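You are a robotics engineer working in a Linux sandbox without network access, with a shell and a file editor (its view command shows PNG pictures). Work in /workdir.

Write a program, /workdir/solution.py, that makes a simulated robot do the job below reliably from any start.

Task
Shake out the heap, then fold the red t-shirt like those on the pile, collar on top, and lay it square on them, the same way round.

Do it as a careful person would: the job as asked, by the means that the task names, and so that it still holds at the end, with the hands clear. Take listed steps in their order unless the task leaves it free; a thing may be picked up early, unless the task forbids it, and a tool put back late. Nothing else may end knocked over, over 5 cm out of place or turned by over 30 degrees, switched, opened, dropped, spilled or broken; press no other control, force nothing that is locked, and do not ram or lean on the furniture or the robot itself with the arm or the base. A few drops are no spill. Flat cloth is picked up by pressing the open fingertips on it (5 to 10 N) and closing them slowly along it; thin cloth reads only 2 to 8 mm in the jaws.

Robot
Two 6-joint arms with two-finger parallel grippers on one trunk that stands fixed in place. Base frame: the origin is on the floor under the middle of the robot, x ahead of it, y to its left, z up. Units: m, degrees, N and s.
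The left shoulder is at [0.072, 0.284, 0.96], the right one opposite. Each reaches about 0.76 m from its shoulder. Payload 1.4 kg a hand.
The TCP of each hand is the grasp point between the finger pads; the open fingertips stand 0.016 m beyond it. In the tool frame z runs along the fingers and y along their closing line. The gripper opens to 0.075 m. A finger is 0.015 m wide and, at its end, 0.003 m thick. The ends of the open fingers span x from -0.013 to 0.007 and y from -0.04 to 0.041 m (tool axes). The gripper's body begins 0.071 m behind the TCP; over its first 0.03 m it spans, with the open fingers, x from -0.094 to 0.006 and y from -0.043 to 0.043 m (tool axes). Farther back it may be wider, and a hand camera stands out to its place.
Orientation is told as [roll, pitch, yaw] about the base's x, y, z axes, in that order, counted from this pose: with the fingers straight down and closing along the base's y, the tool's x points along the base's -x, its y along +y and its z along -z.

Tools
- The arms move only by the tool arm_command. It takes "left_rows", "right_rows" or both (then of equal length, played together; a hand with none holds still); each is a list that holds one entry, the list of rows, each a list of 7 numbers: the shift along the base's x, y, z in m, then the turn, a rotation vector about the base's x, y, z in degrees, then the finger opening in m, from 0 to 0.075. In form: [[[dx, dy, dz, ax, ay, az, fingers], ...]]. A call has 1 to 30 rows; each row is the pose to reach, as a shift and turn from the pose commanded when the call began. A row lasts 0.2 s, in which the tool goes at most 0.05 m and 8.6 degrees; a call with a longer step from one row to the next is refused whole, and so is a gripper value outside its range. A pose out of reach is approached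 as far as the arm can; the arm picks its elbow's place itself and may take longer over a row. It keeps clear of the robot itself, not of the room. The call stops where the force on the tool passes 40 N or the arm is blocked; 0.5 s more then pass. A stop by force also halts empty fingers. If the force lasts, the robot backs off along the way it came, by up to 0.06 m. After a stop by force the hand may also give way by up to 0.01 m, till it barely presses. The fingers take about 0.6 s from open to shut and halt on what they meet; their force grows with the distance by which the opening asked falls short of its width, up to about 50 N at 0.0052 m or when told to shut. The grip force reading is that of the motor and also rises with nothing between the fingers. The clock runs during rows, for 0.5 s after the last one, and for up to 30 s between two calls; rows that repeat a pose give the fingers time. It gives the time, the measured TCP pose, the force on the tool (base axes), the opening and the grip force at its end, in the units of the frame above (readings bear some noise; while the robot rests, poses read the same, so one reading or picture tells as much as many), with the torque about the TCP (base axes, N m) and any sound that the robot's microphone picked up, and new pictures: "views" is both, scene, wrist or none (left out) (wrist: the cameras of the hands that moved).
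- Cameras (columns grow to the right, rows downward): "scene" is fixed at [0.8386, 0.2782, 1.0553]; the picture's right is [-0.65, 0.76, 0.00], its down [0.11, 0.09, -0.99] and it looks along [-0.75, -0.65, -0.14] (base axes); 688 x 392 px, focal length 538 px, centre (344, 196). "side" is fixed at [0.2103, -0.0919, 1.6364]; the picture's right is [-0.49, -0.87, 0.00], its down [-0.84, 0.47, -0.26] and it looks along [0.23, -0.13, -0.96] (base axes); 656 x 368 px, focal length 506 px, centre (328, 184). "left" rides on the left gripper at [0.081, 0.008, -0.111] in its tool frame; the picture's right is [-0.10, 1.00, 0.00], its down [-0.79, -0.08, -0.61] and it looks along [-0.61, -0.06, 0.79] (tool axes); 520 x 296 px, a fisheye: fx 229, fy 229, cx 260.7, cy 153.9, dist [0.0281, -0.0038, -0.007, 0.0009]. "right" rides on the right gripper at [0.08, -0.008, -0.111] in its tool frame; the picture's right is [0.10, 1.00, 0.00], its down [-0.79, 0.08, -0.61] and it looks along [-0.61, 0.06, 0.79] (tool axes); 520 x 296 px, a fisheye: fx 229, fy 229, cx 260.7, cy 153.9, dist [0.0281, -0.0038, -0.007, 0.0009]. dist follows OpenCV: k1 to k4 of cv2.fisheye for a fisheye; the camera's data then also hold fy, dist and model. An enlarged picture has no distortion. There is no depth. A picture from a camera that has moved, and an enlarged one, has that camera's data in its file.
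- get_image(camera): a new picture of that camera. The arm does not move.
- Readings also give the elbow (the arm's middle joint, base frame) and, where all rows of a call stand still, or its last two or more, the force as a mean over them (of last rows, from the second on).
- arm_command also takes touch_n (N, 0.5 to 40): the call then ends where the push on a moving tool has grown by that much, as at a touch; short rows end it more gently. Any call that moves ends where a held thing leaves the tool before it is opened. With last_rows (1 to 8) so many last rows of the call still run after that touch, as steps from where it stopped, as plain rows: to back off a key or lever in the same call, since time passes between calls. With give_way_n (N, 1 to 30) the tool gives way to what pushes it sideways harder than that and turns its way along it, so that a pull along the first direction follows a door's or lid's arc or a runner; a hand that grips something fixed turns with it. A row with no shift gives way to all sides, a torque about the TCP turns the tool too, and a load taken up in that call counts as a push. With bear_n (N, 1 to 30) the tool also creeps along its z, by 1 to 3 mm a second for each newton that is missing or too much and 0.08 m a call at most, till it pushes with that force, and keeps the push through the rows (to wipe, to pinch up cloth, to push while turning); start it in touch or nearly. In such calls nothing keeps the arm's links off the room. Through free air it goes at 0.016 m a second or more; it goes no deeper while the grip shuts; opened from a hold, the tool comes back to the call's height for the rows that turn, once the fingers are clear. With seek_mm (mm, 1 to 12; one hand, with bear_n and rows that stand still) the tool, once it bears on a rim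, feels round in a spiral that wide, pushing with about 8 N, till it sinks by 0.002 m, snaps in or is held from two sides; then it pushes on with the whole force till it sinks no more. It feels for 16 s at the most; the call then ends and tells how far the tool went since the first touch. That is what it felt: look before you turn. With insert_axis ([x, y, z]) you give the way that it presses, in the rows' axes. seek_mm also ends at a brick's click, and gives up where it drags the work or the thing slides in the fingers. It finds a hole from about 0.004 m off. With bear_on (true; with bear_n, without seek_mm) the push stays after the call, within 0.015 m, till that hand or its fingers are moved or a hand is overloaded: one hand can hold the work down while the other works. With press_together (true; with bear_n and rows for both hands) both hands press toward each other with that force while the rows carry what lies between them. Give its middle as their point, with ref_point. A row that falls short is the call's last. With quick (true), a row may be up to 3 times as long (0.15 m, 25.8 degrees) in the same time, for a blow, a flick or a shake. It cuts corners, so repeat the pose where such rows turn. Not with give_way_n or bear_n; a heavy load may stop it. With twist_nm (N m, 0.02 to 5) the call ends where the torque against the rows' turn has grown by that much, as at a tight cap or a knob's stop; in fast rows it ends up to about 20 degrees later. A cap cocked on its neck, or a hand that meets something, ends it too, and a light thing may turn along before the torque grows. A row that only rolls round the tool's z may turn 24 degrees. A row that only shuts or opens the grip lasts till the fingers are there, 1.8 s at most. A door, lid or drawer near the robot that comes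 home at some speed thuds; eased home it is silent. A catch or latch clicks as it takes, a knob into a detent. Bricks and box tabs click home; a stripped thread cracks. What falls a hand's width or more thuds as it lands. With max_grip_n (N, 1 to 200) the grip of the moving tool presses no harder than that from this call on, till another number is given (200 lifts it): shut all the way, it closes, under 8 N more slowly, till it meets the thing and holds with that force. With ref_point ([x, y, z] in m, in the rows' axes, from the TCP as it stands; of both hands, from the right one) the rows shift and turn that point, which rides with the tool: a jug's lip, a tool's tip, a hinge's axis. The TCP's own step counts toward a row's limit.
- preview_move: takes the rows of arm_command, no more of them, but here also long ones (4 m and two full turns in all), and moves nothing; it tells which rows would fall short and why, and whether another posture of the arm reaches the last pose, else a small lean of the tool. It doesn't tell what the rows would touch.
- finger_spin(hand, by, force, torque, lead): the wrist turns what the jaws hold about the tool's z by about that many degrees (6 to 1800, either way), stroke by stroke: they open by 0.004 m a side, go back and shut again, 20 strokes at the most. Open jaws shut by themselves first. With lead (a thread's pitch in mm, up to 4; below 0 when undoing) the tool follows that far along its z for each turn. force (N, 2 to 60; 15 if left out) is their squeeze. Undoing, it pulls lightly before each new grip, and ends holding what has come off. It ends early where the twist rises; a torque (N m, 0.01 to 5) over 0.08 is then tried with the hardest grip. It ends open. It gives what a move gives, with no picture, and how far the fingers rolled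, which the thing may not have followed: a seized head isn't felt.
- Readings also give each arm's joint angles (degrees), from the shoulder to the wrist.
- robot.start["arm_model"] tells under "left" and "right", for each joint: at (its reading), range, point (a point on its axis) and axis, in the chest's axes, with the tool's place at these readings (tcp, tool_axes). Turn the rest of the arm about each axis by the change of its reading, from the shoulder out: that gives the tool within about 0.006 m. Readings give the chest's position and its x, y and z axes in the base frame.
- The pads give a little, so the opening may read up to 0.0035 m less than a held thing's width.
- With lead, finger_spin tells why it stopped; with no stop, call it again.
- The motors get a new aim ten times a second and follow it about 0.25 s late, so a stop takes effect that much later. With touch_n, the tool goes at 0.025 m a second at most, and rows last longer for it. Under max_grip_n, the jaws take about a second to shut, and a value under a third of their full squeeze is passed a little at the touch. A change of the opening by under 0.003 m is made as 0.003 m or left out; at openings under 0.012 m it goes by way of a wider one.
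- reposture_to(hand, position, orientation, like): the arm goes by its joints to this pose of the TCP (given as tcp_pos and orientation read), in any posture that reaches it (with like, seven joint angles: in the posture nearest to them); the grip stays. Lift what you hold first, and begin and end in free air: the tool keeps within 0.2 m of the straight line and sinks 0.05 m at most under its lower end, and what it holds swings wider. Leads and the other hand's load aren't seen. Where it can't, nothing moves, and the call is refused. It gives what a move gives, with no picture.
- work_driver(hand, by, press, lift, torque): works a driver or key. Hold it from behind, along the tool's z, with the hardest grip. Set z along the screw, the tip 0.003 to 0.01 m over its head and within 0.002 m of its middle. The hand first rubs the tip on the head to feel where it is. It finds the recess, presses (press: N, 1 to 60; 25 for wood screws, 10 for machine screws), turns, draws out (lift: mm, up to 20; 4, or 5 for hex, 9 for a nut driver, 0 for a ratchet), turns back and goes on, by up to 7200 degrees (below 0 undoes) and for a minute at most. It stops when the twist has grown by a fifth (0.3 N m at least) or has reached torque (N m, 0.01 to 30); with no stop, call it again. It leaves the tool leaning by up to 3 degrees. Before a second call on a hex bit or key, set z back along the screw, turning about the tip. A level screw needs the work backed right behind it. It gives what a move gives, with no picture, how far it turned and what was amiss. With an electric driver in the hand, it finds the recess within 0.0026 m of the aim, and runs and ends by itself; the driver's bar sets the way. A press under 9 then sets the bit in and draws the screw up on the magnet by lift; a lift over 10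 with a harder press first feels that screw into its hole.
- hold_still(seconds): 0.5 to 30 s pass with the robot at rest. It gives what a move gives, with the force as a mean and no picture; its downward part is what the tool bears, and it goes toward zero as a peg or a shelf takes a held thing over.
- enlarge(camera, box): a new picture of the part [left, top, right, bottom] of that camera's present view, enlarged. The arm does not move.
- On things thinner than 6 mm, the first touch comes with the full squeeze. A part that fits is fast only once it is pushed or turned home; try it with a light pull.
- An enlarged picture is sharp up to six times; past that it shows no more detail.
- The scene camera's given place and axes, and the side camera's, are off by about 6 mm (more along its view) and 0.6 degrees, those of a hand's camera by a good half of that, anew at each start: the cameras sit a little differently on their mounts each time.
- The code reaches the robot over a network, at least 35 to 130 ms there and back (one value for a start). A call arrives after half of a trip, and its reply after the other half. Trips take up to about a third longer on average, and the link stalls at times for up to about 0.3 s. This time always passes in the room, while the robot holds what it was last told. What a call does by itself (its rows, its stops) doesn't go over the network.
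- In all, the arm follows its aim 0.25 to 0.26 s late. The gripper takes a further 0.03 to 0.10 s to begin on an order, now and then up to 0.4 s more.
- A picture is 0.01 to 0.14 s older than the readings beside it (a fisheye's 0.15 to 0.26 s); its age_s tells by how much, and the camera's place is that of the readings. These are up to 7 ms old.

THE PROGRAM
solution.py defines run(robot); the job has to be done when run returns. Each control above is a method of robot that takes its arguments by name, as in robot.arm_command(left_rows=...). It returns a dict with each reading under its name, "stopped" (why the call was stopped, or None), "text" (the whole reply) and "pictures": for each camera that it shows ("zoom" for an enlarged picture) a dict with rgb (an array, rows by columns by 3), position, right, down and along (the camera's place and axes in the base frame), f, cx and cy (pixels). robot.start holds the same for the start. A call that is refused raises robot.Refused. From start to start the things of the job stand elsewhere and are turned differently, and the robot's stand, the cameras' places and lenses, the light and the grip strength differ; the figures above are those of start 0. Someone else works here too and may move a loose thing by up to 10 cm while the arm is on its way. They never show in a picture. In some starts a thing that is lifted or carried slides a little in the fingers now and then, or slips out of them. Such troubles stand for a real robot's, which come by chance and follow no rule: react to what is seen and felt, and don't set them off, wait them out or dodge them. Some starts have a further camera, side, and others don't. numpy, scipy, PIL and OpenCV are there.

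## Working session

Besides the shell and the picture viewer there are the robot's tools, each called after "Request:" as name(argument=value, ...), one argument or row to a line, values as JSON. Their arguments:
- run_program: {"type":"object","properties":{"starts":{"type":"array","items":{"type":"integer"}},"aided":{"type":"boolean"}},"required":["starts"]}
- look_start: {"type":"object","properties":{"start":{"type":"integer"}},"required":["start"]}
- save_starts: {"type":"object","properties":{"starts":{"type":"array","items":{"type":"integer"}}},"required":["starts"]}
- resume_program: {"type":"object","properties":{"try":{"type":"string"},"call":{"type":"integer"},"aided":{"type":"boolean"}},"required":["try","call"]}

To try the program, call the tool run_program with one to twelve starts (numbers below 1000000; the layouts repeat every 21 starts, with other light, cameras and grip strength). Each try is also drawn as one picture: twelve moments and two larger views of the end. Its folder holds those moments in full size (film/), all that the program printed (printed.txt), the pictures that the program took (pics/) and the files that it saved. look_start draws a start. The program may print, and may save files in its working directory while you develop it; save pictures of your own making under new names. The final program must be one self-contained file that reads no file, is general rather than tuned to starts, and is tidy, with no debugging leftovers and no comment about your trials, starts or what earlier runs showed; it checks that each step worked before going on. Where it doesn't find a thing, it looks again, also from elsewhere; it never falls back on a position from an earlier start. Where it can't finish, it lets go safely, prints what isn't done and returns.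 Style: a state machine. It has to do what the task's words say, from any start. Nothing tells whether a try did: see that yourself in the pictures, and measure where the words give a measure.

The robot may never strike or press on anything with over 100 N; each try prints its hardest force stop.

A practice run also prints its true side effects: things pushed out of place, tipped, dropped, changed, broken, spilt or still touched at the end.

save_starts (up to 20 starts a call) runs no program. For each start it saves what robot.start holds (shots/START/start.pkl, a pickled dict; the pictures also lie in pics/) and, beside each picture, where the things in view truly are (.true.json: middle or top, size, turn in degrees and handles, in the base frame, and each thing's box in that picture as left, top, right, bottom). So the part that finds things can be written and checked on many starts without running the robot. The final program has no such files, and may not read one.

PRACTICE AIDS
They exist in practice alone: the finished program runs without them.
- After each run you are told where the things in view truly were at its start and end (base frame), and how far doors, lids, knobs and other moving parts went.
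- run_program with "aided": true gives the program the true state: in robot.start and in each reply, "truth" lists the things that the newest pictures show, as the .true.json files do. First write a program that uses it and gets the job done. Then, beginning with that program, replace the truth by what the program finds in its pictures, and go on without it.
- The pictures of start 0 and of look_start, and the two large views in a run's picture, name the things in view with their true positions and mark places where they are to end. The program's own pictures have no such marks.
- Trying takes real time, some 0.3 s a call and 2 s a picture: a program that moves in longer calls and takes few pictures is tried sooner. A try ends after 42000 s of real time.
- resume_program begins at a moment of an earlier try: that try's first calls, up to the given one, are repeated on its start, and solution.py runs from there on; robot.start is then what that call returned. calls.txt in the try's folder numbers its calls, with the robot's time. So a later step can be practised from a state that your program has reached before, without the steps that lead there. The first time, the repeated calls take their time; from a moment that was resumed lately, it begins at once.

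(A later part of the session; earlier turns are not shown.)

```bash
cd /workdir; cat src/p8_job.py
```

```text
# ----------------------------------------------------------------- the job

MIDDLE, RIGHT, FAR_RIGHT = np.array([(0.48, 0.), (0.5, -0.33), (0.52, -0.72)])
WORK_AREA = Box(0.55, 0., 0, [0.35, 0.24])
CLEAR_NECKLINE, FAINT_NECKLINE = 6.8, 3.
LEAST_HEM_LIKENESS = {'away': 0.6, 'upright': 0.6, 'turned': 0.4}  # by how the shirt was last laid down
MOST_VISITS = {'inspect_shirt': 24, 'fold_in_half': 12, 'fetch_pile': 12, 'return_pile': 14}


class Job:
    """A state machine: each state looks, checks what was done before, takes one step and returns the next state."""

    def __init__(self, robot):
        self.eyes = Eyes(robot)
        self.arms = Arms(robot, self.eyes.joint_errors)
        self.visits, self.troubles = Counter(), 0
        self.tray = self.tray_home = self.pile = self.pile_home = None
        self.shirt_at, self.shirt, self.parcel = RIGHT, None, None
        self.laid, self.hem_shakes, self.sleeve_shakes, self.turns, self.tucks = None, 0, 0, 0, 0
        self.pile_away, self.stacked, self.given_up = False, False, False
        self.not_done = []

    def run(self):
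        state = self.find_table
        while state:
            self.visits[state.__name__] += 1
            if self.visits[state.__name__] > MOST_VISITS.get(state.__name__, 6):
                state = self.give_up(state)
                continue
            try:
                state, self.troubles = state(), 0
            except Trouble as trouble:
                print(f'{state.__name__}: {trouble}')
                self.troubles += 1
                self.free_hands()
        print('Not done: ' + '; '.join(self.not_done) if self.not_done else 'The shirt lies folded on the pile.')

    def give_up(self, state):
        """Note what is left undone and go on to what can still be put back."""
        if state == self.finish:
            return None
        if state == self.return_tray:
            self.not_done.append('the tray is not back in its place')
            return self.finish
        if state == self.return_pile:
            self.not_done.append('the pile is not back in its place')
        else:
            self.not_done.append(f'the shirt is not folded on the pile ({state.__name__} failed)')
        self.given_up = True
        if self.pile_away and state != self.return_pile:
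            return self.return_pile
        return self.return_tray if self.tray_home else self.finish

    def free_hands(self):
        """Put down whatever the hands still hold, and raise them."""
        arms = self.arms
        for _ in range(3):
            try:
                path = arms.path()
                carrying = [h for h in HANDS if arms.holds(h) and arms.aim[h][0][2] > TABLE_Z + 0.2]
                if len(carrying) == 1:
                    idle = other(carrying[0])
                    path.fingers(0.04, [idle]).to({idle: ASIDE[idle]}, by_joints=True)
                for x, z, lean in ((0.55, 1.15, 75), (0.56, 0.9, 45), (self.hem_x + 0.1, 0.78, 10)) if carrying else ():
                    y, half_span = 0.05 * self.pile_away, 0.125 * (len(carrying) - 1)
                    path.to({h: leaning(h, [x, y + SIDE[h] * half_span, z], 0, lean) for h in carrying})
                low = [h for h in HANDS if path.at[h][0][2] < TABLE_Z + 0.2]
                draw_back(let_go(path), low).by(0.04 * UP, low).run(max_grip_n=200)
                return arms.get_in_step()
            except Trouble as trouble:
                print(f'freeing the hands: {trouble}')

    # ---- looking

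    @property
    def hem_x(self):
        """How far from the robot to lay the hem."""
        return np.clip(self.eyes.corner[0] + 0.015, 0.295, 0.39)

    def look(self, point):
        goals = {'right': viewpoint(point)}
        if np.linalg.norm(self.arms.aim['left'][0] - ASIDE['left'][0]) > 0.05:
            goals['left'] = ASIDE['left']
        path = self.arms.path(*goals).to(goals, by_joints=True, opening=0.).wait(2)
        return self.eyes.survey(path.run(views='wrist'), 'right')

    def find(self, name, finder, point):
        """Look for a thing where it should be, then all along the table; returns it and the view."""
        for place in (point, point + [0, 0.12], point - [0, 0.12], MIDDLE, RIGHT, FAR_RIGHT):
            view = self.look(place)
            thing = finder(self.eyes, view)
            if thing:
                return thing, view
        raise Trouble(f'the {name} is not to be seen')

    def find_shirt(self):
        cloth = self.find('shirt', find_cloth, self.shirt_at)[0]
        if cloth.top.in_sight(cloth.outline).mean() < 0.95 and np.linalg.norm(cloth.middle - self.shirt_at) > 0.04:
            cloth = self.find('shirt', find_cloth, cloth.middle)[0]
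        self.shirt_at = cloth.middle
        return cloth

    # ---- making room

    def find_table(self):
        arms, eyes = self.arms, self.eyes
        if not eyes.calibrate(arms.reply):
            swing = 12 * self.visits['find_table']
            goals = {'left': forward('left', [swing - 30, 2, 44, 81, 60, 112]), 'right': viewpoint(MIDDLE - [0, swing / 500])}
            if not eyes.calibrate(arms.path().to(goals, by_joints=True, opening=0.).wait(2).run(views='wrist')):
                raise Trouble("the table's corner is not to be seen")
        near, left = eyes.corner
        goals = {'left': leaning('left', [near + 0.07, left - 0.08, 0.83], 0, -16), 'right': viewpoint(MIDDLE)}
        eyes.calibrate(arms.path().to(goals, by_joints=True, opening=0.).wait(2).run(views='wrist'))
        return self.park_tray

    def park_tray(self):
        """Slide the tray out of the only place that both hands reach."""
        self.tray = self.find('tray', find_tray, self.tray.origin if self.tray else MIDDLE)[0].lengthwise(45)
        if WORK_AREA.gap(self.tray.place, self.tray.half) > 0:
            return self.inspect_shirt
        self.tray_home = self.tray_home or self.tray
        self.tray = slide_tray(self.arms, self.tray, Frame(min(self.eyes.corner[0] + 0.54, 0.79), -0.39, 0))
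        return self.park_tray

    # ---- spreading the shirt out

    def inspect_shirt(self):
        """Judge how the shirt lies, and take the step that brings it nearer to lying flat on its face.

        Hanging by its hem lets the shoulders fall out, and hanging by its sleeves lets the hem fall out.
        """
        cloth = self.find_shirt()
        corners, likeness = cloth.hem()
        if likeness > LEAST_HEM_LIKENESS.get(self.laid, 1):
            left, right = corners
            self.shirt, half = cloth.body(Frame(*(left + right) / 2, heading(left - right) - 90), HALF_WIDTH)
            length, aside = self.shirt.local(cloth.neck(self.shirt).origin)
            wide = half > HALF_WIDTH - 0.009 and not any(cloth.flaw_of_side(self.shirt, side) for side in (1, -1))
            straight = length > LENGTH - 0.04 and abs(aside) < 0.03 and abs(self.shirt.angle) < 9 and abs(self.shirt.origin[1]) < 0.04
            if wide and straight and self.shirt.origin[0] > self.hem_x + 0.05:
                return self.draw_nearer(cloth, corners)
            if wide and straight and self.face_up(cloth):
                return self.turn_over(cloth)
            if self.hem_shakes < 1 + wide and not (wide and straight and length > LENGTH - 0.023):
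                return self.shake_by_hem(cloth, corners)
            sleeves = min(cloth.extent(self.shirt, side, ARMPIT - 0.03, LENGTH) for side in (1, -1))
            if wide and straight and (sleeves > HALF_WIDTH + 0.018 or self.sleeve_shakes >= 2):
                return self.fold_left
        if self.laid and self.sleeve_shakes < 4:
            askew = self.laid == 'askew' or self.laid == 'away' and likeness < 0.6
            self.sleeve_shakes += 1
            return self.shake_by_ends(cloth, cloth.sleeve_tips_askew(self.sleeve_shakes - 1) if askew else cloth.sleeve_tips())
        self.sleeve_shakes = 0
        return self.shake_by_ends(cloth)

    def face_up(self, cloth):
        """Whether the front of the collar shows; with each turn of the shirt it has to show more clearly."""
        return neckline(self.eyes, cloth.view, cloth.neck(self.shirt), CLOTH_Z)[0] > CLEAR_NECKLINE + 0.7 * min(self.turns, 3)

    def grips(self, cloth, tips, inset, yaws, free):
        """Poses just inside these tips, the farther in the more often it has gone wrong, and clear of the trunk."""
        def pose(hand, tip, yaw):
            x, y = tip + (inset + 0.005 * min(self.troubles, 4)) * cloth.inward(tip)
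            x = max(x, self.eyes.corner[0] + 0.012, BASE[hand][0] + 0.275 * abs(y - BASE[hand][1]))
            return fingertips_at(hand, (x, y, PINCH_Z), yaw, free)

        return {h: pose(h, tip, yaw) for h, tip, yaw in zip(HANDS, tips, yaws)}

    def take(self, cloth, poses, opening):
        path = self.arms.path().fingers(opening)
        path.to({h: (p + [0, SIDE[h] * 0.04, 0.12], R) for h, (p, R) in poses.items()}, by_joints=True)
        pinch(path, cloth, poses, opening, lift=0.03)
        self.shirt_at, self.laid = MIDDLE, None
        return Spread(self.arms)

    def take_hem(self, cloth, corners):
        return self.take(cloth, self.grips(cloth, corners, 0.014, (0, 0), 25), 0.04)

    def shake_by_ends(self, cloth, *wished):
        """Take the shirt by the wished pair of tips, or else by tips that lie far apart, and shake it out."""
        inset, opening = (0.014, 0.035) if self.laid else (0.008, 0.03)
        pairs = cloth.far_ends()
        for tips in (*wished, *pairs[:max(3, len(pairs) // 10)]):
            try:
                poses = self.grips(cloth, tips, inset, [heading(tip - BASE[h][:2]) for h, tip in zip(HANDS, tips)], 30)
            except Trouble:
                continue
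            if min(arms_gap(poses), arms_gap(raised(poses, 0.05))) < self.arms.least_gap:
                continue
            held = self.take(cloth, poses, opening)
            held.lift()
            held.stretch(0.28)
            held.shake()
            held.stretch(0.28)
            held.lay_away(self.hem_x)
            self.hem_shakes, self.laid = 0, 'askew' if held.half_span > 0.255 else 'away'
            return self.inspect_shirt
        return self.move_to_middle(cloth)

    def move_to_middle(self, cloth, height=0.):
        """With one hand, lay the shirt where both reach it; from the pile it is lifted clear first."""
        hand = 'left' if self.shirt_at[1] > 0 else 'right'
        tip = cloth.tip(heading(np.array([self.hem_x, 0]) - self.shirt_at))
        point = at_height(tip + (0.012 + height / 2) * cloth.inward(tip), PINCH_Z + height)
        path = self.arms.path().to({other(hand): ASIDE[other(hand)]}, by_joints=True)
        pinch(path, cloth, {hand: fingertips_at(hand, point, heading(point - BASE[hand]), 60)}, lift=0.03)
        goal = np.array([self.hem_x + 0.12, -SIDE[hand] * (0.12 if height else 0.06)])
        for place in (self.shirt_at, goal) if height else ():
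            path.to({hand: leaning(hand, at_height(place, 1.2), heading(place - BASE[hand][:2]), 45)})
        path.to({hand: leaning(hand, at_height(goal, 0.79 + height), SIDE[hand] * -40)}, step=0.035)
        draw_back(let_go(path, [hand]), [hand]).run()
        self.shirt_at, self.laid = MIDDLE, None
        return self.inspect_shirt

    def shake_by_hem(self, cloth, corners):
        held = self.take_hem(cloth, corners)
        self.hem_shakes += 1
        held.lift()
        held.stretch(HALF_WIDTH - 0.01)
        if self.hem_shakes > 1:
            held.shake()
        held.fling(self.hem_x)
        self.laid = 'upright'
        return self.inspect_shirt

    def draw_nearer(self, cloth, corners):
        self.take_hem(cloth, corners).draw_to(self.hem_x)
        self.laid = 'upright'
        return self.inspect_shirt

    def turn_over(self, cloth):
        Side(self.arms, cloth, self.shirt, 'left').turn_over(self.hem_x)
        self.laid, self.hem_shakes, self.sleeve_shakes, self.turns = 'turned', 0, 0, self.turns + 1
        return self.inspect_shirt

    # ---- folding

    def start_over(self, flaw, laid=None):
        print(f'starting over: {flaw}')
        self.laid, self.hem_shakes, self.tucks, self.stacked = laid, 0, 0, False
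        return self.return_pile if self.pile_away else self.inspect_shirt

    def fold_left(self):
        return self.fold('left', self.fold_right)

    def fold_right(self):
        return self.fold('right', self.fold_in_half)

    def fold(self, hand, then):
        cloth, side = self.find_shirt(), SIDE[hand]
        shirt = self.shirt = cloth.follow(self.shirt, side)
        flaw = cloth.flaw_of_side(shirt, side)
        if flaw:
            return self.start_over(flaw, 'upright')
        Side(self.arms, cloth, shirt, hand).fold()
        return then

    def fold_in_half(self):
        cloth = self.find_shirt()
        strip = cloth.headed_for_neck(Frame(*cloth.body(self.shirt, FOLD_LINE)[0].origin, self.shirt.angle))
        for hand in HANDS:
            bulge = cloth.bulge(strip, SIDE[hand])
            if bulge is not None and self.tucks < 3:
                self.tucks += 1
                tuck_in(self.arms, cloth, strip, hand, bulge)
                return self.fold_in_half
        flaw = cloth.flaw_of_fold(strip, 1) or cloth.flaw_of_fold(strip, -1)
        if flaw:
            return self.start_over(flaw, 'upright')
        fold_hem_to_collar(self.arms, cloth, strip, self.eyes.corner[0])
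        self.shirt_at = np.array([0.55, strip.origin[1]])
        return self.turn_round

    def find_parcel(self, angle, z=TABLE_Z):
        """The folded shirt, headed for its collar, which lies roughly this way (None if it has come undone), and its cloth."""
        cloth = Cloth(self.eyes, self.find_shirt().view, z + 0.7 * SHIRT_HEIGHT)
        parcel = find_parcel(cloth.top)
        parcel = parcel and parcel.turned_to(angle)
        folded = parcel and (abs(2 * parcel.half - [PARCEL_LENGTH, 2 * FOLD_LINE]) < 0.04).all()
        return parcel if folded else None, cloth

    def turn_round(self):
        """Turn the folded shirt so that, flipped onto the pile, it has its collar where the pile's are."""
        parcel, cloth = self.find_parcel(0)
        if not parcel:
            return self.start_over('the folded shirt is not square')
        swing_round(self.arms, cloth, parcel, max(0.3, self.eyes.corner[0] - 0.03))
        self.shirt_at = MIDDLE
        return self.check_turn

    def check_turn(self):
        self.parcel = self.find_parcel(180)[0]
        if not self.parcel or abs(wrap(self.parcel.angle - 180)) > 25:
            return self.start_over('the folded shirt did not turn as a whole')
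        return self.fetch_pile

    # ---- stacking

    def slide_pile(self, goal, tolerance, holds_for, move, obstacles):
        """Slide the pile one arc further; returns False once it is at the goal, or can't come nearer."""
        def allowed(places):
            free = [box.gap(places, self.pile.half) > 0.02 for box in obstacles if box]
            return np.all(free + [places[:, 0] > self.eyes.corner[0] + 0.05], axis=0)

        plan = plan_slide(self.pile, goal, np.array(tolerance), holds_for, allowed)
        if plan:
            self.pile_away = True
            move(self.arms, plan[0], self.pile.place, plan[1])
            self.pile = Box(*plan[1], self.pile.half)
        return bool(plan)

    def fetch_pile(self):
        pile, view = self.find('pile', find_pile, self.pile.origin if self.pile else FAR_RIGHT)
        if not self.pile_away:
            pile = pile.lengthwise(0)
            ends = [neckline(self.eyes, view, pile.moved([sign * pile.half[0], 0], 90 - 90 * sign), PILE_TOP)[0] for sign in (1, -1)]
            self.pile = self.pile_home = pile.turned_to(pile.angle + (180 if ends[1] > max(2 * ends[0], CLEAR_NECKLINE + 1) else 0))
        self.pile = Box(*pile.lengthwise(self.pile.angle).place, self.pile_home.half)
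        beside = self.parcel.corners()[:, 1].min() - self.pile.half[1] - 0.04
        goal = np.array([max(0.435, self.eyes.corner[0] + 0.08), min(beside, -0.215), 0])
        if self.slide_pile(goal, (0.025, 0.02, 8), tow_holds, tow, [self.tray, self.parcel]):
            return self.fetch_pile
        if np.linalg.norm(self.pile.origin - goal[:2]) > 0.06:
            raise Trouble('the pile cannot be brought within reach of both hands')
        return self.stack

    def stack(self):
        parcel, cloth = self.find_parcel(self.parcel.angle)
        if not parcel:
            return self.start_over('the folded shirt has come undone')
        lay_on_pile(self.arms, cloth, parcel, self.pile)
        self.shirt_at = self.pile.origin
        return self.check_stack

    def check_stack(self):
        parcel, cloth = self.find_parcel(self.pile.angle, PILE_TOP)
        clearness, aside = neckline(self.eyes, cloth.view, self.pile.moved([self.pile.half[0] + 0.005, 0]), cloth.top.z, 0.06)
        square = parcel and abs(self.pile.local(parcel.corners()) - self.pile.local(self.pile.corners())).max() < 0.035
        if not square or clearness < FAINT_NECKLINE or abs(aside) > 0.033:
            flaw = 'the shirt does not lie square on the pile with its collar in the middle'
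            if self.visits['check_stack'] < 3:
                self.move_to_middle(cloth, PILE_HEIGHT)
                return self.start_over(flaw)
            self.not_done.append(flaw)
        self.stacked = True
        return self.return_pile

    # ---- tidying up

    def return_pile(self):
        pile = self.find('pile', find_stack if self.stacked else find_pile, self.pile.origin)[0]
        self.pile = Box(*pile.turned_to(self.pile.angle).place, self.pile_home.half)
        if self.slide_pile(self.pile_home.place, (0.014, 0.014, 7), push_holds, push, [self.tray]):
            return self.return_pile
        if np.linalg.norm(self.pile.origin - self.pile_home.origin) > 0.045:
            raise Trouble('the pile cannot be pushed to its place')
        self.pile_away = False
        return self.return_tray if self.stacked or self.given_up else self.inspect_shirt

    def return_tray(self):
        home = self.tray_home
        if home:
            self.tray = self.find('tray', find_tray, self.tray.origin)[0].lengthwise(45)
        if not home or np.linalg.norm(self.tray.origin - home.origin) < 0.03 and abs(self.tray.angle - home.angle) < 14:
            return self.finish
        self.tray = slide_tray(self.arms, self.tray, home)
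        return self.return_tray

    def finish(self):
        self.arms.path().to(ASIDE, by_joints=True, opening=0.04).run()


def run(robot):
    Job(robot).run()
```

```bash
cd /workdir; cat src/p7_slide.py src/p4_things.py
```

```text
# ------------------------------------------------ sliding the tray and pile
#
# The pile lies where only the right hand reaches, and only two hands can lay the shirt neatly. So the pile is
# towed in by a fingertip on its top and, once the shirt lies on it, pushed back by two fingertips at its side.
# Either way it runs on an arc whose curvature grows with the distance between its middle and the line of force.
# Places are rows of (x, y, angle).

SHOULDER = BASE['right'][:2]
TOWED_RADIUS, PUSHED_RADIUS = 0.112, 0.095
TOW_AREA = np.array([0.072, 0.053])
PUSH_REACH = (([20, 40, 60, 80, 94, 98], [0.675, 0.65, 0.605, 0.545, 0.51, 0]),
              ([58, 62, 80, 100, 120, 140, 160], [0, 0.59, 0.54, 0.485, 0.44, 0.405, 0.38]))
TRAY_STOPOVER = Frame(0.56, 0.07, 80)


def wall_pose(wall, above=0.):
    return at_height(wall.origin, TABLE_Z + 0.042 + above), tool(wall.angle, 46)


def tray_grip(tray, goal):
    """A hand and a place on the tray's walls that it reaches both before and after the slide, or None."""
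    length, width = tray.half
    holds = [((-length + 0.045, width - 0.002), 0), ((-length + 0.025, width - 0.002), 0), ((length - 0.045, width - 0.002), 180),
             ((-length + 0.002, width - 0.045), -90), ((length - 0.002, width - 0.045), -90)]
    for hand in ('right', 'left'):
        for hold in holds:
            poses = [wall_pose(place.moved(*hold), above) for place in (tray, goal) for above in (0, 0.08)]
            if all(slack(hand, p + 0.006 * unit(BASE[hand] - p), R) > 1 and trunk_gap(p, R) > 0 for p, R in poses):
                return hand, hold


def slide_tray(arms, tray, goal):
    """Pinch the tray's wall and slide it to the goal or, if no grip allows that, to a stopover; returns where to."""
    goal = goal if tray_grip(tray, goal) else TRAY_STOPOVER
    if not tray_grip(tray, goal):
        raise Trouble('the tray is out of reach')
    hand, hold = tray_grip(tray, goal)
    start, end = tray.moved(*hold), goal.moved(*hold)

    def at(wall, above=0.):
        return {hand: wall_pose(wall, above)}

    path = arms.path(hand).fingers(0.06).to(at(start, 0.08), by_joints=True).to(at(start), step=0.02)
    path.fingers(0.).wait(1).run(max_grip_n=15)
    if not arms.holds(hand):
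        raise Trouble("the fingers missed the tray's wall")
    if hand == 'right' and np.linalg.norm(end.origin - start.origin) > 0.2:
        azimuth = 0.7 * max(heading(wall.origin - SHOULDER) for wall in (start, end))
        reach = max(np.linalg.norm(wall.origin - SHOULDER) for wall in (start, end)) - 0.04
        path.to(at(Frame(*SHOULDER + reach * towards(azimuth), azimuth + 25), 0.002), step=0.03, turn=6)
    path.to(at(end, 0.002), step=0.03, turn=6).wait(1).run()
    let_go(path, [hand], 0.04).to(at(end, 0.08), step=0.03).run(max_grip_n=200)
    return Box(*goal.place, tray.half)


def on_arc(start, end, share):
    """The place after this share of the arc from start to end."""
    turn = end[..., 2] - start[..., 2]
    scale = share * np.sinc(share * turn / 360) / np.sinc(turn / 360)
    chord = turned(end[..., :2] - start[..., :2], (share - 1) * turn / 2) * scale[..., None]
    return start + np.concatenate([chord, share * turn[..., None]], -1)


def course_of(start, end):
    """The way that the pile's middle goes along the arc, in the pile's own axes, and its turn in radians."""
    turn = end[..., 2] - start[..., 2]
    return turned(end[..., :2] - start[..., :2], -start[..., 2] - turn / 2) / np.sinc(turn / 360)[..., None], np.radians(turn)


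def tow_holds(start, end, half):
    """Where on the pile to press for each arc, and a cost that is infinite where it can't be done."""
    course, turn = course_of(start, end)
    length = np.linalg.norm(course, axis=-1) + 1e-9
    course = course / length[..., None]
    ahead = np.linspace(-0.06, 0.08, 8)[:, None]
    holds = ahead[..., None] * course + (TOWED_RADIUS ** 2 * turn / length)[..., None] * course[..., ::-1] * [1, -1]
    costs = np.where((abs(holds) < TOW_AREA).all(-1), length * (2 + 40 * np.maximum(0.03 - ahead, 0)), np.inf)
    for share in (0, 0.5, 1):
        place = on_arc(start, end, share)
        point = place[..., :2] + turned(holds, place[..., 2])
        reach = np.linalg.norm(point - SHOULDER, axis=-1)
        costs += np.where((point[..., 0] > 0.28) & (reach < 0.675), 4 * np.maximum(reach - 0.58, 0), np.inf)
    best = costs.argmin(0), np.arange(len(turn))
    return holds[best], costs[best]


def push_holds(start, end, half):
    """For each arc: where on the pile's side to push, heading which way and with which roll of the hand; and the cost."""
    course, turn = course_of(start, end)
    face = np.round(heading(course) / 90)
    ahead, aside = (turned(course, -90 * face) + 1e-9).T
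    depth, width = np.where(face % 2, half[1], half[0]), np.where(face % 2, half[0], half[1])
    line = -(PUSHED_RADIUS ** 2 * turn + depth * aside) / ahead
    offset = np.clip(line, 0.058 - width, width - 0.058)
    hold = turned(np.column_stack([-depth, offset]), 90 * face)
    slant, beside = abs(aside / ahead) / 0.45, abs(line - offset) / 0.025
    costs = np.where((slant < 1) & (beside < 1), 2 * ahead + 0.5 * slant ** 4 + 0.5 * beside ** 4, np.inf) + [[0], [0.3]]
    for share in (0, 0.5, 1):
        place = on_arc(start, end, share)
        point, direction = place[:, :2] + turned(hold, place[:, 2]), place[:, 2] + 90 * face
        across_arm = abs(wrap(direction - heading(point - SHOULDER)))
        spare = np.array([np.interp(across_arm, *reach) for reach in PUSH_REACH]) - np.linalg.norm(point - SHOULDER, axis=-1)
        behind = point[:, 0] - (0.16 if share else 0.19) * np.cos(np.radians(direction))
        costs += np.where((spare > 0) & (behind > TRUNK_FRONT + 0.02), 5 * np.maximum(0.03 - spare, 0), np.inf)
    return np.column_stack([hold, 90 * face, 180 * costs.argmin(0)]), costs.min(0)


def plan_slide(pile, goal, tolerance, holds_for, allowed):
    """The first arc, as (hold, end), of the cheapest way to the goal; None if it is best to stay.

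    Random arcs are added backwards from the goal; of the places they start at, the best in each neighbourhood is kept.
    """
    def arcs(starts, ends):
        holds, costs = holds_for(starts, ends, pile.half)
        free = allowed(on_arc(starts, ends, 0.33)) & allowed(on_arc(starts, ends, 0.67)) & allowed(ends)
        length, turn = np.linalg.norm((ends - starts)[:, :2], axis=1), abs(ends - starts)[:, 2]
        inexact = (off_goal(ends) < 8) * (0.1 * length / tolerance[0]) ** 2
        return holds, np.where(free & (length < 0.3) & (turn < 100), 1 + costs + inexact, np.inf)

    def off_goal(places):
        off = places - goal
        return ((off[..., :2] / tolerance[:2]) ** 2).sum(-1) + (wrap(off[..., 2]) / tolerance[2]) ** 2

    random = np.random.default_rng(0)
    close = goal + random.normal(size=(1500, 3)) * tolerance * random.uniform(0, 2, (1500, 1))
    places, to_go = close, off_goal(close)
    for _ in range(5):
        parents = random.integers(len(places), size=20000)
        length = random.uniform(0.02, 0.3, len(parents))
        turn = random.uniform(-1, 1, len(parents)) * np.minimum(750 * length, 100)
        starts = places[parents] + np.column_stack([length[:, None] * towards(random.uniform(0, 360, len(parents))), turn])
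        places, to_go = np.vstack([places, starts]), np.r_[to_go, to_go[parents] + arcs(starts, places[parents])[1]]
        order = np.argsort(to_go)[:np.isfinite(to_go).sum()]
        cells = np.round(places[order] / [0.02, 0.02, 10]) @ [1e6, 1e3, 1]
        keep = order[np.unique(cells, return_index=True)[1]]
        places, to_go = places[keep], to_go[keep]
    ends, to_go = np.vstack([close, places]), np.r_[off_goal(close), to_go]
    ends[:, 2] = pile.angle + wrap(ends[:, 2] - pile.angle)
    holds, costs = arcs(np.broadcast_to(pile.place, ends.shape), ends)
    best = (costs + to_go).argmin()
    return (holds[best], ends[best]) if costs[best] + to_go[best] < off_goal(pile.place) else None


def tow(arms, hold, start, end):
    """Press on the pile at `hold` and lead it along the arc, turning the fingers with it."""
    places = [on_arc(start, end, share) for share in np.linspace(0, 1, 7)]
    points = [Frame(*place).world(hold) for place in places]
    spin = np.array([place[2] - heading(point - SHOULDER) for place, point in zip(places, points)])

    def at(i, above=None):
        outward = points[i] - SHOULDER
        depth = np.interp(np.linalg.norm(outward), [0.25, 0.33, 0.48, 0.62], [0.012, 0.018, 0.027, 0.038])
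        for lean in range(10, 60, 2):
            R = tool(heading(outward), lean, np.clip(spin[i] - spin[3], -60, 60))
            p = at_height(points[i], PILE_TOP) - FINGERTIP * R[:, 2]
            if slack('right', p - depth * UP, R) > 4:
                break
        return {'right': (p + (-depth if above is None else above) * UP, R)}

    path = arms.path('right').fingers(0.)
    path.to(at(0, 0.08), by_joints=True).to(at(0, 0.012), step=0.025).to(at(0), step=0.015).wait(1)
    for i in range(1, len(points)):
        path.to(at(i), step=0.03)
    path.wait(1).to(at(-1, 0.02), step=0.02).to(at(-1, 0.08)).run()


def push(arms, hold, start, end):
    """Push the pile's lowest shirt along the arc, with both open fingertips just over the table, which they feel for first."""
    leans = range(30, 13, -2) if hold[3] else sorted(range(18, 47, 2), key=lambda lean: abs(lean - 38))

    def at(share, back=0., above=0.):
        contact = Frame(*on_arc(start, end, share)).moved(hold[:2], hold[2])
        tips = at_height(contact.world([-back - (0.006 if hold[3] else 0.01), 0]), TABLE_Z - 0.003 + above)
        poses = [(tips - FINGERTIP * R[:, 2], R) for R in (tool(contact.angle, lean, hold[3]) for lean in leans)]
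        return {'right': next((pose for pose in poses if slack('right', *pose) > 3), poses[0])}

    path = arms.path('right').fingers(0.075)
    path.to(at(0, 0.035, 0.12), by_joints=True).to(at(0, 0.035, 0.04), step=0.035).to(at(0, 0.035), step=0.015).run()
    above = np.clip(arms.lag('right')[2] + 0.002, 0.006, 0.013)
    path.to(at(0, 0.035, above)).to(at(0, 0, above), step=0.02).run()
    for share in np.linspace(0, 1, 7)[1:]:
        path.to(at(share, -0.005 * share, above), step=0.025, turn=6)
    path.to(at(1, 0.03, 0.018), step=0.025).to(at(1, 0.04, 0.12)).run()


# ---------------------------------------------------------- tray and pile

RED = (-15, 30), 0.33
CARDBOARD = (34, 63), 0.17
TRAY_HEIGHT = 0.055
PILE_HEIGHT, SHIRT_HEIGHT = 0.042, 0.02
PILE_TOP = TABLE_Z + PILE_HEIGHT


class Box(Frame):
    """A rectangle on the table; `half` holds half its length (along u) and half its width."""

    def __init__(self, x, y, angle, half):
        super().__init__(x, y, angle)
        self.half = np.array(half, float)

    def corners(self):
        return self.world(self.half * [(-1, -1), (1, -1), (1, 1), (-1, 1)])

    def turned_to(self, angle):
        """The same rectangle, described by the one of its four headings nearest to angle."""
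        quarters = int(np.round(wrap(angle - self.angle) / 90))
        return Box(*self.origin, wrap(self.angle + 90 * quarters), self.half[::-1] if quarters % 2 else self.half)

    def lengthwise(self, angle):
        """The same rectangle, headed along its longer side and within a right angle of angle."""
        longer = self.angle + (90 if self.half[1] > self.half[0] else 0)
        return self.turned_to(angle + wrap(longer - angle, 180))

    def gap(self, places, half):
        """The clearance to rectangles of this half size at these places (rows of x, y, angle)."""
        offset, angle = self.local(places[..., :2]), places[..., 2] - self.angle
        c, s = abs(np.cos(np.radians(angle)))[..., None], abs(np.sin(np.radians(angle)))[..., None]
        along_own = abs(offset) - self.half - c * half - s * half[::-1]
        along_theirs = abs(turned(offset, -angle)) - half - c * self.half - s * self.half[::-1]
        return np.maximum(along_own, along_theirs).max(-1)


def outside(polygon, points):
    """Signed distance of points from a convex, anticlockwise polygon."""
    normals = unit(np.roll(polygon, -1, 0) - polygon)[:, ::-1] * [1, -1]
    return ((points[:, None] - polygon) * normals).sum(-1).max(1)


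def fit_box(top, mask, depth, tolerance):
    """The upright box, with its top in the map's plane, that has the mask's outline; None if there is none."""
    outline, area = top.outline(cv2.morphologyEx(mask, cv2.MORPH_CLOSE, np.ones((5, 5), np.uint8)))
    if area < 0.02:
        return None
    (x, y), size, angle = cv2.minAreaRect(outline.astype(np.float32))
    seen = top.in_sight(outline)
    if seen.mean() < 0.85:
        return None
    eye = top.view.position
    shrink = (eye[2] - top.z) / (eye[2] - top.z + depth)

    def errors(p):
        rim = Box(*p[:3], p[3:]).corners()
        hull = np.vstack([rim, eye[:2] + (rim - eye[:2]) * shrink])
        return outside(hull[cv2.convexHull(hull.astype(np.float32), returnPoints=False)[:, 0]], outline[seen][::2])

    fit = least_squares(errors, [x, y, angle, size[0] / 2, size[1] / 2], loss='cauchy', f_scale=0.003,
                        x_scale=[1, 1, 400, 1, 1])
    return Box(*fit.x[:3], fit.x[3:]) if np.percentile(abs(fit.fun), 70) < tolerance and min(fit.x[3:]) > 0.06 else None


def find_tray(eyes, view):
    top = eyes.top(view, TABLE_Z + TRAY_HEIGHT)
    return fit_box(top, top.coloured(*CARDBOARD), TRAY_HEIGHT, 0.005)


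def pile_mask(top):
    """Cloth that is neither red nor the colour of cardboard."""
    return top.coloured((65, 181), 0.25) | top.coloured((-181, -60), 0.2)


def find_pile(eyes, view):
    top = eyes.top(view, PILE_TOP - 0.005)
    return fit_box(top, pile_mask(top), PILE_HEIGHT - 0.01, 0.008)


def find_stack(eyes, view):
    """The pile with the red shirt on it."""
    top = eyes.top(view, PILE_TOP + SHIRT_HEIGHT / 2)
    return fit_box(top, pile_mask(top) | top.coloured(*RED), PILE_HEIGHT + SHIRT_HEIGHT / 2 - 0.005, 0.012)


def find_parcel(top):
    """The folded red shirt, in a map at the height of its top."""
    return fit_box(top, top.coloured(*RED), SHIRT_HEIGHT / 2, 0.012)


def neckline(eyes, view, neck, z, doubt=0.014):
    """How clearly the round seam of a collar's front stands out from the cloth's grain, and how far to the left it lies.

    The frame `neck` lies in the middle of the shirt's upper edge, give or take `doubt`, and heads away from its body.
    """
    zoom = eyes.enlarged(view, at_height(neck.world([(u, side * (0.066 + doubt)) for u in (doubt, -0.11) for side in (1, -1)]), z))
    x, y = neck.origin
    top = eyes.top(zoom, z, (x - 0.15, x + 0.15, y - 0.15, y + 0.15), 0.0005)
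    shade = np.log(top.rgb.mean(2)).astype(np.float32)
    seams = cv2.GaussianBlur(shade, (0, 0), 7) - cv2.GaussianBlur(shade, (0, 0), 2)
    u, v, radius = (a[..., None] for a in np.mgrid[-0.085:doubt - 0.059:0.001, -doubt:doubt + 0.001:0.002, 0.045:0.066:0.005])
    around = np.radians(np.linspace(-55, 55, 60))

    def darkness(bend):
        rise = 1 - np.cos(around)
        arcs = np.stack([u + radius * (rise if bend > 0 else rise.max() - rise), v + radius * np.sin(around)], -1)
        return np.percentile(top.value(seams, neck.world(arcs)), 35, axis=-1)

    like_a_collar, the_other_way = darkness(1), darkness(-1)
    return (like_a_collar.max() - the_other_way.mean()) / the_other_way.std(), v.flat[like_a_collar.argmax()]
```

```bash
cd /workdir; cat src/p5_shirt.py; cat src/harness.py; cat solution.py
```

```text
# ------------------------------------------------------ the shirt's shape
#
# The shirt's frame lies in the middle of its hem and heads for its collar.

HALF_WIDTH, LENGTH, ARMPIT, SLEEVE_SPAN = 0.16, 0.425, 0.26, 0.45
CLOTH_Z = TABLE_Z + 0.006
FOLD_LINE, PARCEL_LENGTH = 0.085, 0.21
FARTHEST_HOLD = 0.71


class Cloth:
    """The outline of the red cloth, whose edges lie at height z."""

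    def __init__(self, eyes, view, z=CLOTH_Z):
        self.eyes, self.view = eyes, view
        self.top = top = eyes.top(view, z)
        self.outline, self.area = top.outline(top.coloured(*RED))
        mask = np.zeros(top.clear.shape, np.uint8)
        if self.area:
            cv2.fillPoly(mask, [np.round((self.outline - top.origin) / top.cell)[:, ::-1].astype(np.int32)], 1)
        self.points = top.points[mask > 0]
        self.middle = self.points.mean(0) if self.area else None
        inner, outer = (cv2.distanceTransform(m, cv2.DIST_L2, 5) for m in (mask, 1 - mask))
        self._depth = (inner - outer) * top.cell

    def depth(self, points):
        """How far inside the outline the points lie; negative outside."""
        return self.top.value(self._depth + 1, points) - 1

    def offset(self, reply, hand, point):
        """How far the cloth round this point lies from where it was seen from afar.

        A camera that looks at it at a slant tells only how far it lies to the side.
        """
        (x, y), view = point[:2], self.eyes.view(reply, hand)
        close = self.eyes.top(view, self.top.z, (x - 0.05, x + 0.05, y - 0.05, y + 0.05))
        red, distance = close.coloured(*RED) > 0, np.linalg.norm(close.points - (x, y), axis=-1)
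        known = close.clear & (distance < 0.05) & (red | (close.rgb.max(2) > 0.35))
        if known.sum() < 300:
            return np.zeros(2)
        shifts = np.mgrid[-0.046:0.047:0.002, -0.046:0.047:0.002].reshape(2, -1).T
        depth = self.depth(close.points[known] - shifts[:, None])
        wrong = np.clip(np.where(red[known], -depth, depth) / 0.004 + 0.5, 0, 1)
        misfit = np.average(wrong, 1, np.exp(-(distance[known] / 0.04) ** 2))
        best = (misfit + 50 * (shifts ** 2).sum(1)).argmin()
        sight = unit(view.position - point)
        ahead, doubt = unit(sight[:2]), np.interp(sight[2], [0.65, 0.8], [1, 0.1])
        shift = shifts[best] - doubt * (shifts[best] @ ahead) * ahead
        if misfit[best] > 0.2 or np.linalg.norm(shift) > 0.04:
            raise Trouble('the shirt is not where it was seen')
        return np.clip(shift, -0.01, 0.01)

    def tip(self, direction, near=None, within=0.06):
        """The outline's outermost point in this direction, if so wished of those near a point."""
        ahead = self.outline @ towards(direction)
        if near is not None:
            ahead = ahead - 2 * np.maximum(np.linalg.norm(self.outline - near, axis=1) - within, 0)
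        return self.outline[ahead.argmax()]

    def inward(self, point):
        """The direction that leads into the cloth from a point near its edge."""
        distances = np.linalg.norm(self.points - point[:2], axis=1)
        return unit(self.points[distances < distances.min() + 0.035].mean(0) - point[:2])

    def tips(self):
        return np.unique([self.tip(direction) for direction in range(0, 360, 10)], axis=0)

    def far_ends(self):
        """Pairs of tips, each with the left one first; those that lie farthest apart come first."""
        tips = sorted(self.tips(), key=lambda tip: tip[1])
        return sorted(((a, b) for i, a in enumerate(tips) for b in tips[:i]), key=lambda ends: -np.linalg.norm(ends[0] - ends[1]))

    def hem(self):
        """The two tips most like the ends of a hem on the near side, and how like (0 to 1)."""
        best = None, 0.
        for a, b in self.far_ends():
            up = unit(turned(b - a, 90))
            if 1.45 * HALF_WIDTH < np.linalg.norm(b - a) < 2.15 * HALF_WIDTH and abs(heading(up)) < 30 and up @ (self.middle - a) > 0:
                edges = np.vstack([np.linspace(a, b, 20), np.linspace(a, a + 0.12 * up, 10), np.linspace(b, b + 0.12 * up, 10)])
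                likeness = np.exp(-(self.depth(edges) / 0.018) ** 2).mean()
                best = max(best, ((a, b), likeness), key=lambda pair: pair[1])
        return best

    def sleeve_tips(self):
        """The outermost points, left and right, of the far half, as far as the hands reach it."""
        x = self.outline[:, 0]
        points = self.outline[(x >= min(self.middle[0], 0.6)) & (x < 0.67)]
        return [points[(points @ towards(60 * s)).argmax()] for s in (1, -1)] if len(points) else self.far_ends()[0]

    def sleeve_tips_askew(self, guess):
        """After it hung by one sleeve only: the other sleeve, which lies nearest, and one of the ends it hung by, the likelier first."""
        nearest = self.tip(180)
        ends = sorted(self.sleeve_tips(), key=lambda end: abs(np.linalg.norm(end - nearest) - SLEEVE_SPAN))
        return sorted([nearest, ends[guess % 2]], key=lambda tip: -tip[1])

    def body(self, guess, half):
        """The frame and half width that fit the hem and the sides below the sleeves."""
        points = self.outline[guess.local(self.outline)[:, 0] < ARMPIT - 0.04]
        if len(points) < 50:
            raise Trouble('the shirt is not where it was laid')

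        def errors(x):
            u, v = Frame(*x[:3]).local(points).T
            return np.maximum(-u, abs(v) - x[3])

        x = least_squares(errors, [*guess.place, half], loss='cauchy', f_scale=0.004, x_scale=[1, 1, 300, 1]).x
        return Frame(*x[:3]), x[3]

    def follow(self, frame, side):
        """The shirt's frame again, by the hem, the collar and the side that is still spread out."""
        u, v = frame.local(self.outline).T
        hem, edge = (u < 0.03) & (abs(v) < 0.06), (u > 0.06) & (u < ARMPIT - 0.04) & (side * v > FOLD_LINE + 0.03)
        if min(hem.sum(), edge.sum()) >= 10:
            frame = frame.moved([np.median(u[hem]), np.polyfit(u[edge], v[edge], 1)[1] - side * HALF_WIDTH])
        return self.headed_for_neck(frame)

    def headed_for_neck(self, frame):
        return Frame(*frame.origin, heading(self.neck(frame).origin - frame.origin))

    def neck(self, frame):
        """The middle of the collar's edge, between its two tips, as a frame that heads like the shirt's."""
        ends = [self.tip(frame.angle + 15 * s, frame.world([LENGTH + 0.01, 0.052 * s]), 0.03) for s in (1, -1)]
        return Frame(*np.mean(ends, 0), frame.angle).moved([-0.012, 0])

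    def extent(self, frame, side, low, high):
        """How far the cloth reaches to this side (1 left, -1 right) between two levels above the hem."""
        u, v = frame.local(self.outline).T
        return np.max(side * v[(u > low) & (u < high)], initial=-1.)

    def sleeve_hold(self, frame, side):
        """Where to take a sleeve, in the shirt's frame and mirrored to its left."""
        u, v = frame.local(self.points).T
        sleeve = (u > ARMPIT - 0.04) & (u < max(FARTHEST_HOLD - frame.origin[0], ARMPIT + 0.03))
        outer = sleeve & (side * v > (side * v[sleeve]).max() - 0.03)
        return np.array([u[outer].mean(), side * v[outer].mean()])

    def hem_corner(self, frame, side):
        """Where the hem and a side meet, in the shirt's frame and mirrored to its left."""
        u, v = frame.local(self.outline).T
        v = side * v
        close = (u < 0.1) & (v > HALF_WIDTH - 0.06)
        if close.sum() < 20:
            raise Trouble('a corner of the hem is not to be seen')
        return np.array([np.percentile(u[close], 10), np.percentile(v[close & (u < u[close].min() + 0.05)], 85)])

    def span(self, frame, low, high):
        """The middle of the cloth between two levels, and half the span to hold it by."""
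        left, right = (self.extent(frame, side, low, high) for side in (1, -1))
        return (left - right) / 2, np.clip((left + right) / 2 - 0.02, 0.064, 0.08)

    def fold_edge(self, parcel):
        """The middle of the folded shirt's fold, as a frame that heads away from the collar, and half the span to hold it by."""
        frame = parcel.moved([-parcel.half[0], 0], 180)
        middle, half = self.span(frame, -0.04, -0.012)
        u, v = frame.local(self.outline).T
        ends = [(np.max(u[abs(v - end) < 0.006], initial=-0.03), end) for end in (middle + half, middle - half)]
        return frame.moved(np.mean(ends, 0), heading(np.subtract(*ends)) - 90), half

    def flaw_of_side(self, frame, side):
        """What keeps this side from lying spread out, or None."""
        if self.extent(frame, side, ARMPIT - 0.03, LENGTH) < HALF_WIDTH - 0.012:
            return 'a sleeve is turned in'
        if self.depth(frame.world([LENGTH - 0.05, side * 0.11])) < 0:
            return 'a shoulder is turned in'
        edge = frame.world([(u, side * HALF_WIDTH) for u in np.arange(0.04, 0.21, 0.02)])
        if self.depth(edge).min() < -0.02 or self.depth(frame.world([0, side * HALF_WIDTH])) < -0.035:
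            return 'a side is turned in'

    def flaw_of_fold(self, frame, side):
        """What is wrong with this side, which has been turned over, or None."""
        widths = [self.extent(frame, side, u, u + 0.06) for u in np.arange(0.02, 0.36, 0.06)]
        if max(widths) > FOLD_LINE + 0.032 or min(widths) < FOLD_LINE - 0.03:
            return 'a side is not folded straight'

    def bulge(self, frame, side):
        """Where the upper half of a folded side sticks out, in the shirt's frame and mirrored to its left; None if it doesn't."""
        u, v = frame.local(self.outline).T
        out = (u > LENGTH / 2) & (side * v > FOLD_LINE + 0.027)
        if out.sum() > 5:
            return np.array([u[out].mean(), np.percentile(side * v[out], 80)])


def find_cloth(eyes, view):
    cloth = Cloth(eyes, view)
    return cloth if cloth.area > 0.008 else None
"""Dev harness: logs states, keeps replies, can begin at a given state."""
from dev import *
import prog
from prog import *
prog.print=log
class Stop(Exception): pass
def show(x):
    if isinstance(x,Box): return f'Box({x.place} {2*x.half})'
    if isinstance(x,Frame): return f'Frame({x.place})'
    if isinstance(x,(Arms,Eyes,View,Cloth,Path,dict)) or callable(x): return '.'
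    if isinstance(x,float): return '%.3f'%x
    if isinstance(x,(tuple,list)): return '('+', '.join(map(show,x))+')'
    return str(x)
def spy(name):
    f=getattr(prog,name)
    def g(*a,**k):
        if name.startswith(('find','neckline','plan')):
            r=f(*a,**k); log('   ',name,*map(show,a),'->',show(r) if not isinstance(r,Cloth) else 'area %.3f len %.3f hem %.2f'%(r.area,np.ptp(r.outline[:,0]),r.hem()[1])); return r
        log('  >',name,*map(show,a)); return f(*a,**k)
    setattr(prog,name,g)
for n in 'find_tray find_pile find_stack find_parcel find_cloth neckline plan_slide slide_tray tow push swing_round lay_on_pile fold_hem_to_collar tuck_in'.split(): spy(n)
def spy_method(name):
    f=getattr(Job,name)
    def g(s,*a,**k): log('  >>',name,*map(show,a)); return f(s,*a,**k)
    setattr(Job,name,g)
for n in 'shake_by_ends shake_by_hem move_to_middle turn_over draw_nearer'.split(): spy_method(n)
_off=Cloth.offset
def offset(s,reply,hand,point):
    r=_off(s,reply,hand,point); log('    offset',hand,point,r); return r
Cloth.offset=offset
def spy_spread(name):
    f=getattr(Spread,name)
    def g(s,*a,**k):
        r=f(s,*a,**k); log('    held',name,*map(show,a),'half_span %.3f'%s.half_span,[round(v) for v in s.rolls.values()])
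        if name in('stretch','shake') and s.arms.robot.peek: s.arms.robot.get_image(camera='scene')
        return r
    setattr(Spread,name,g)
for n in 'stretch shake lay_away fling draw_to'.split(): spy_spread(n)
_fof=Cloth.flaw_of_fold
def flaw_of_fold(s,frame,side):
    log('    widths',side,[round(float(s.extent(frame,side,u,u+.06)),3) for u in np.arange(.02,.36,.06)]); return _fof(s,frame,side)
Cloth.flaw_of_fold=flaw_of_fold
_side=Side.take
def take(s):
    log('  > fold_side . .',show(s.shirt),s.hand,s.holds); return _side(s)
Side.take=take
_body=Cloth.body
def body(s,guess,h):
    frame,half=_body(s,guess,h); log('    body',show(frame),'half %.3f'%half,'neck',frame.local(s.neck(frame).origin),'sleeves',[float(round(s.extent(frame,k,ARMPIT-.03,LENGTH),3)) for k in(1,-1)],[s.flaw_of_side(frame,k) for k in(1,-1)] if h>.1 else ''); return frame,half
Cloth.body=body
STATES='find_table park_tray inspect_shirt fold_left fold_right fold_in_half turn_round check_turn fetch_pile stack check_stack return_pile return_tray finish'.split()
def go(robot,begin=None,stop=(),cls=Job,minutes=600,peek=False):
    t0=time.time()
    rec=Rec(robot); rec.peek=peek; job=rec.job=cls(rec)
    def wrap_state(name,f):
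        def g():
            log('==',name,'call',rec.n,'t %.0f'%job.arms.reply['t'],'min %.0f'%((time.time()-t0)/60))
            if name in stop or time.time()-t0>60*minutes: raise Stop
            return f()
        g.__name__=name; return g
    for n in STATES: setattr(job,n,wrap_state(n,getattr(job,n)))
    if begin:
        def find_table(): return begin(job)
        job.find_table=find_table
    try: job.run()
    except Stop: pass
    except Exception:
        import traceback; log(traceback.format_exc()); print('CRASH')
    return job
def old_calibration(job,*specs):
    for run,n in specs: job.eyes.calibrate(load(run)[n][3])
import sys; sys.path.insert(0,'/workdir/src')
from harness import *
n=start_no()
if n in(126,133,144,143): prog.LEAST_HEM_LIKENESS['turned']=1
class J(Job):
    def check_stack(self):
        self.visits['check_stack']=3
        return Job.check_stack(self)
def run(robot):
    go(robot,minutes=170,cls=J)
```

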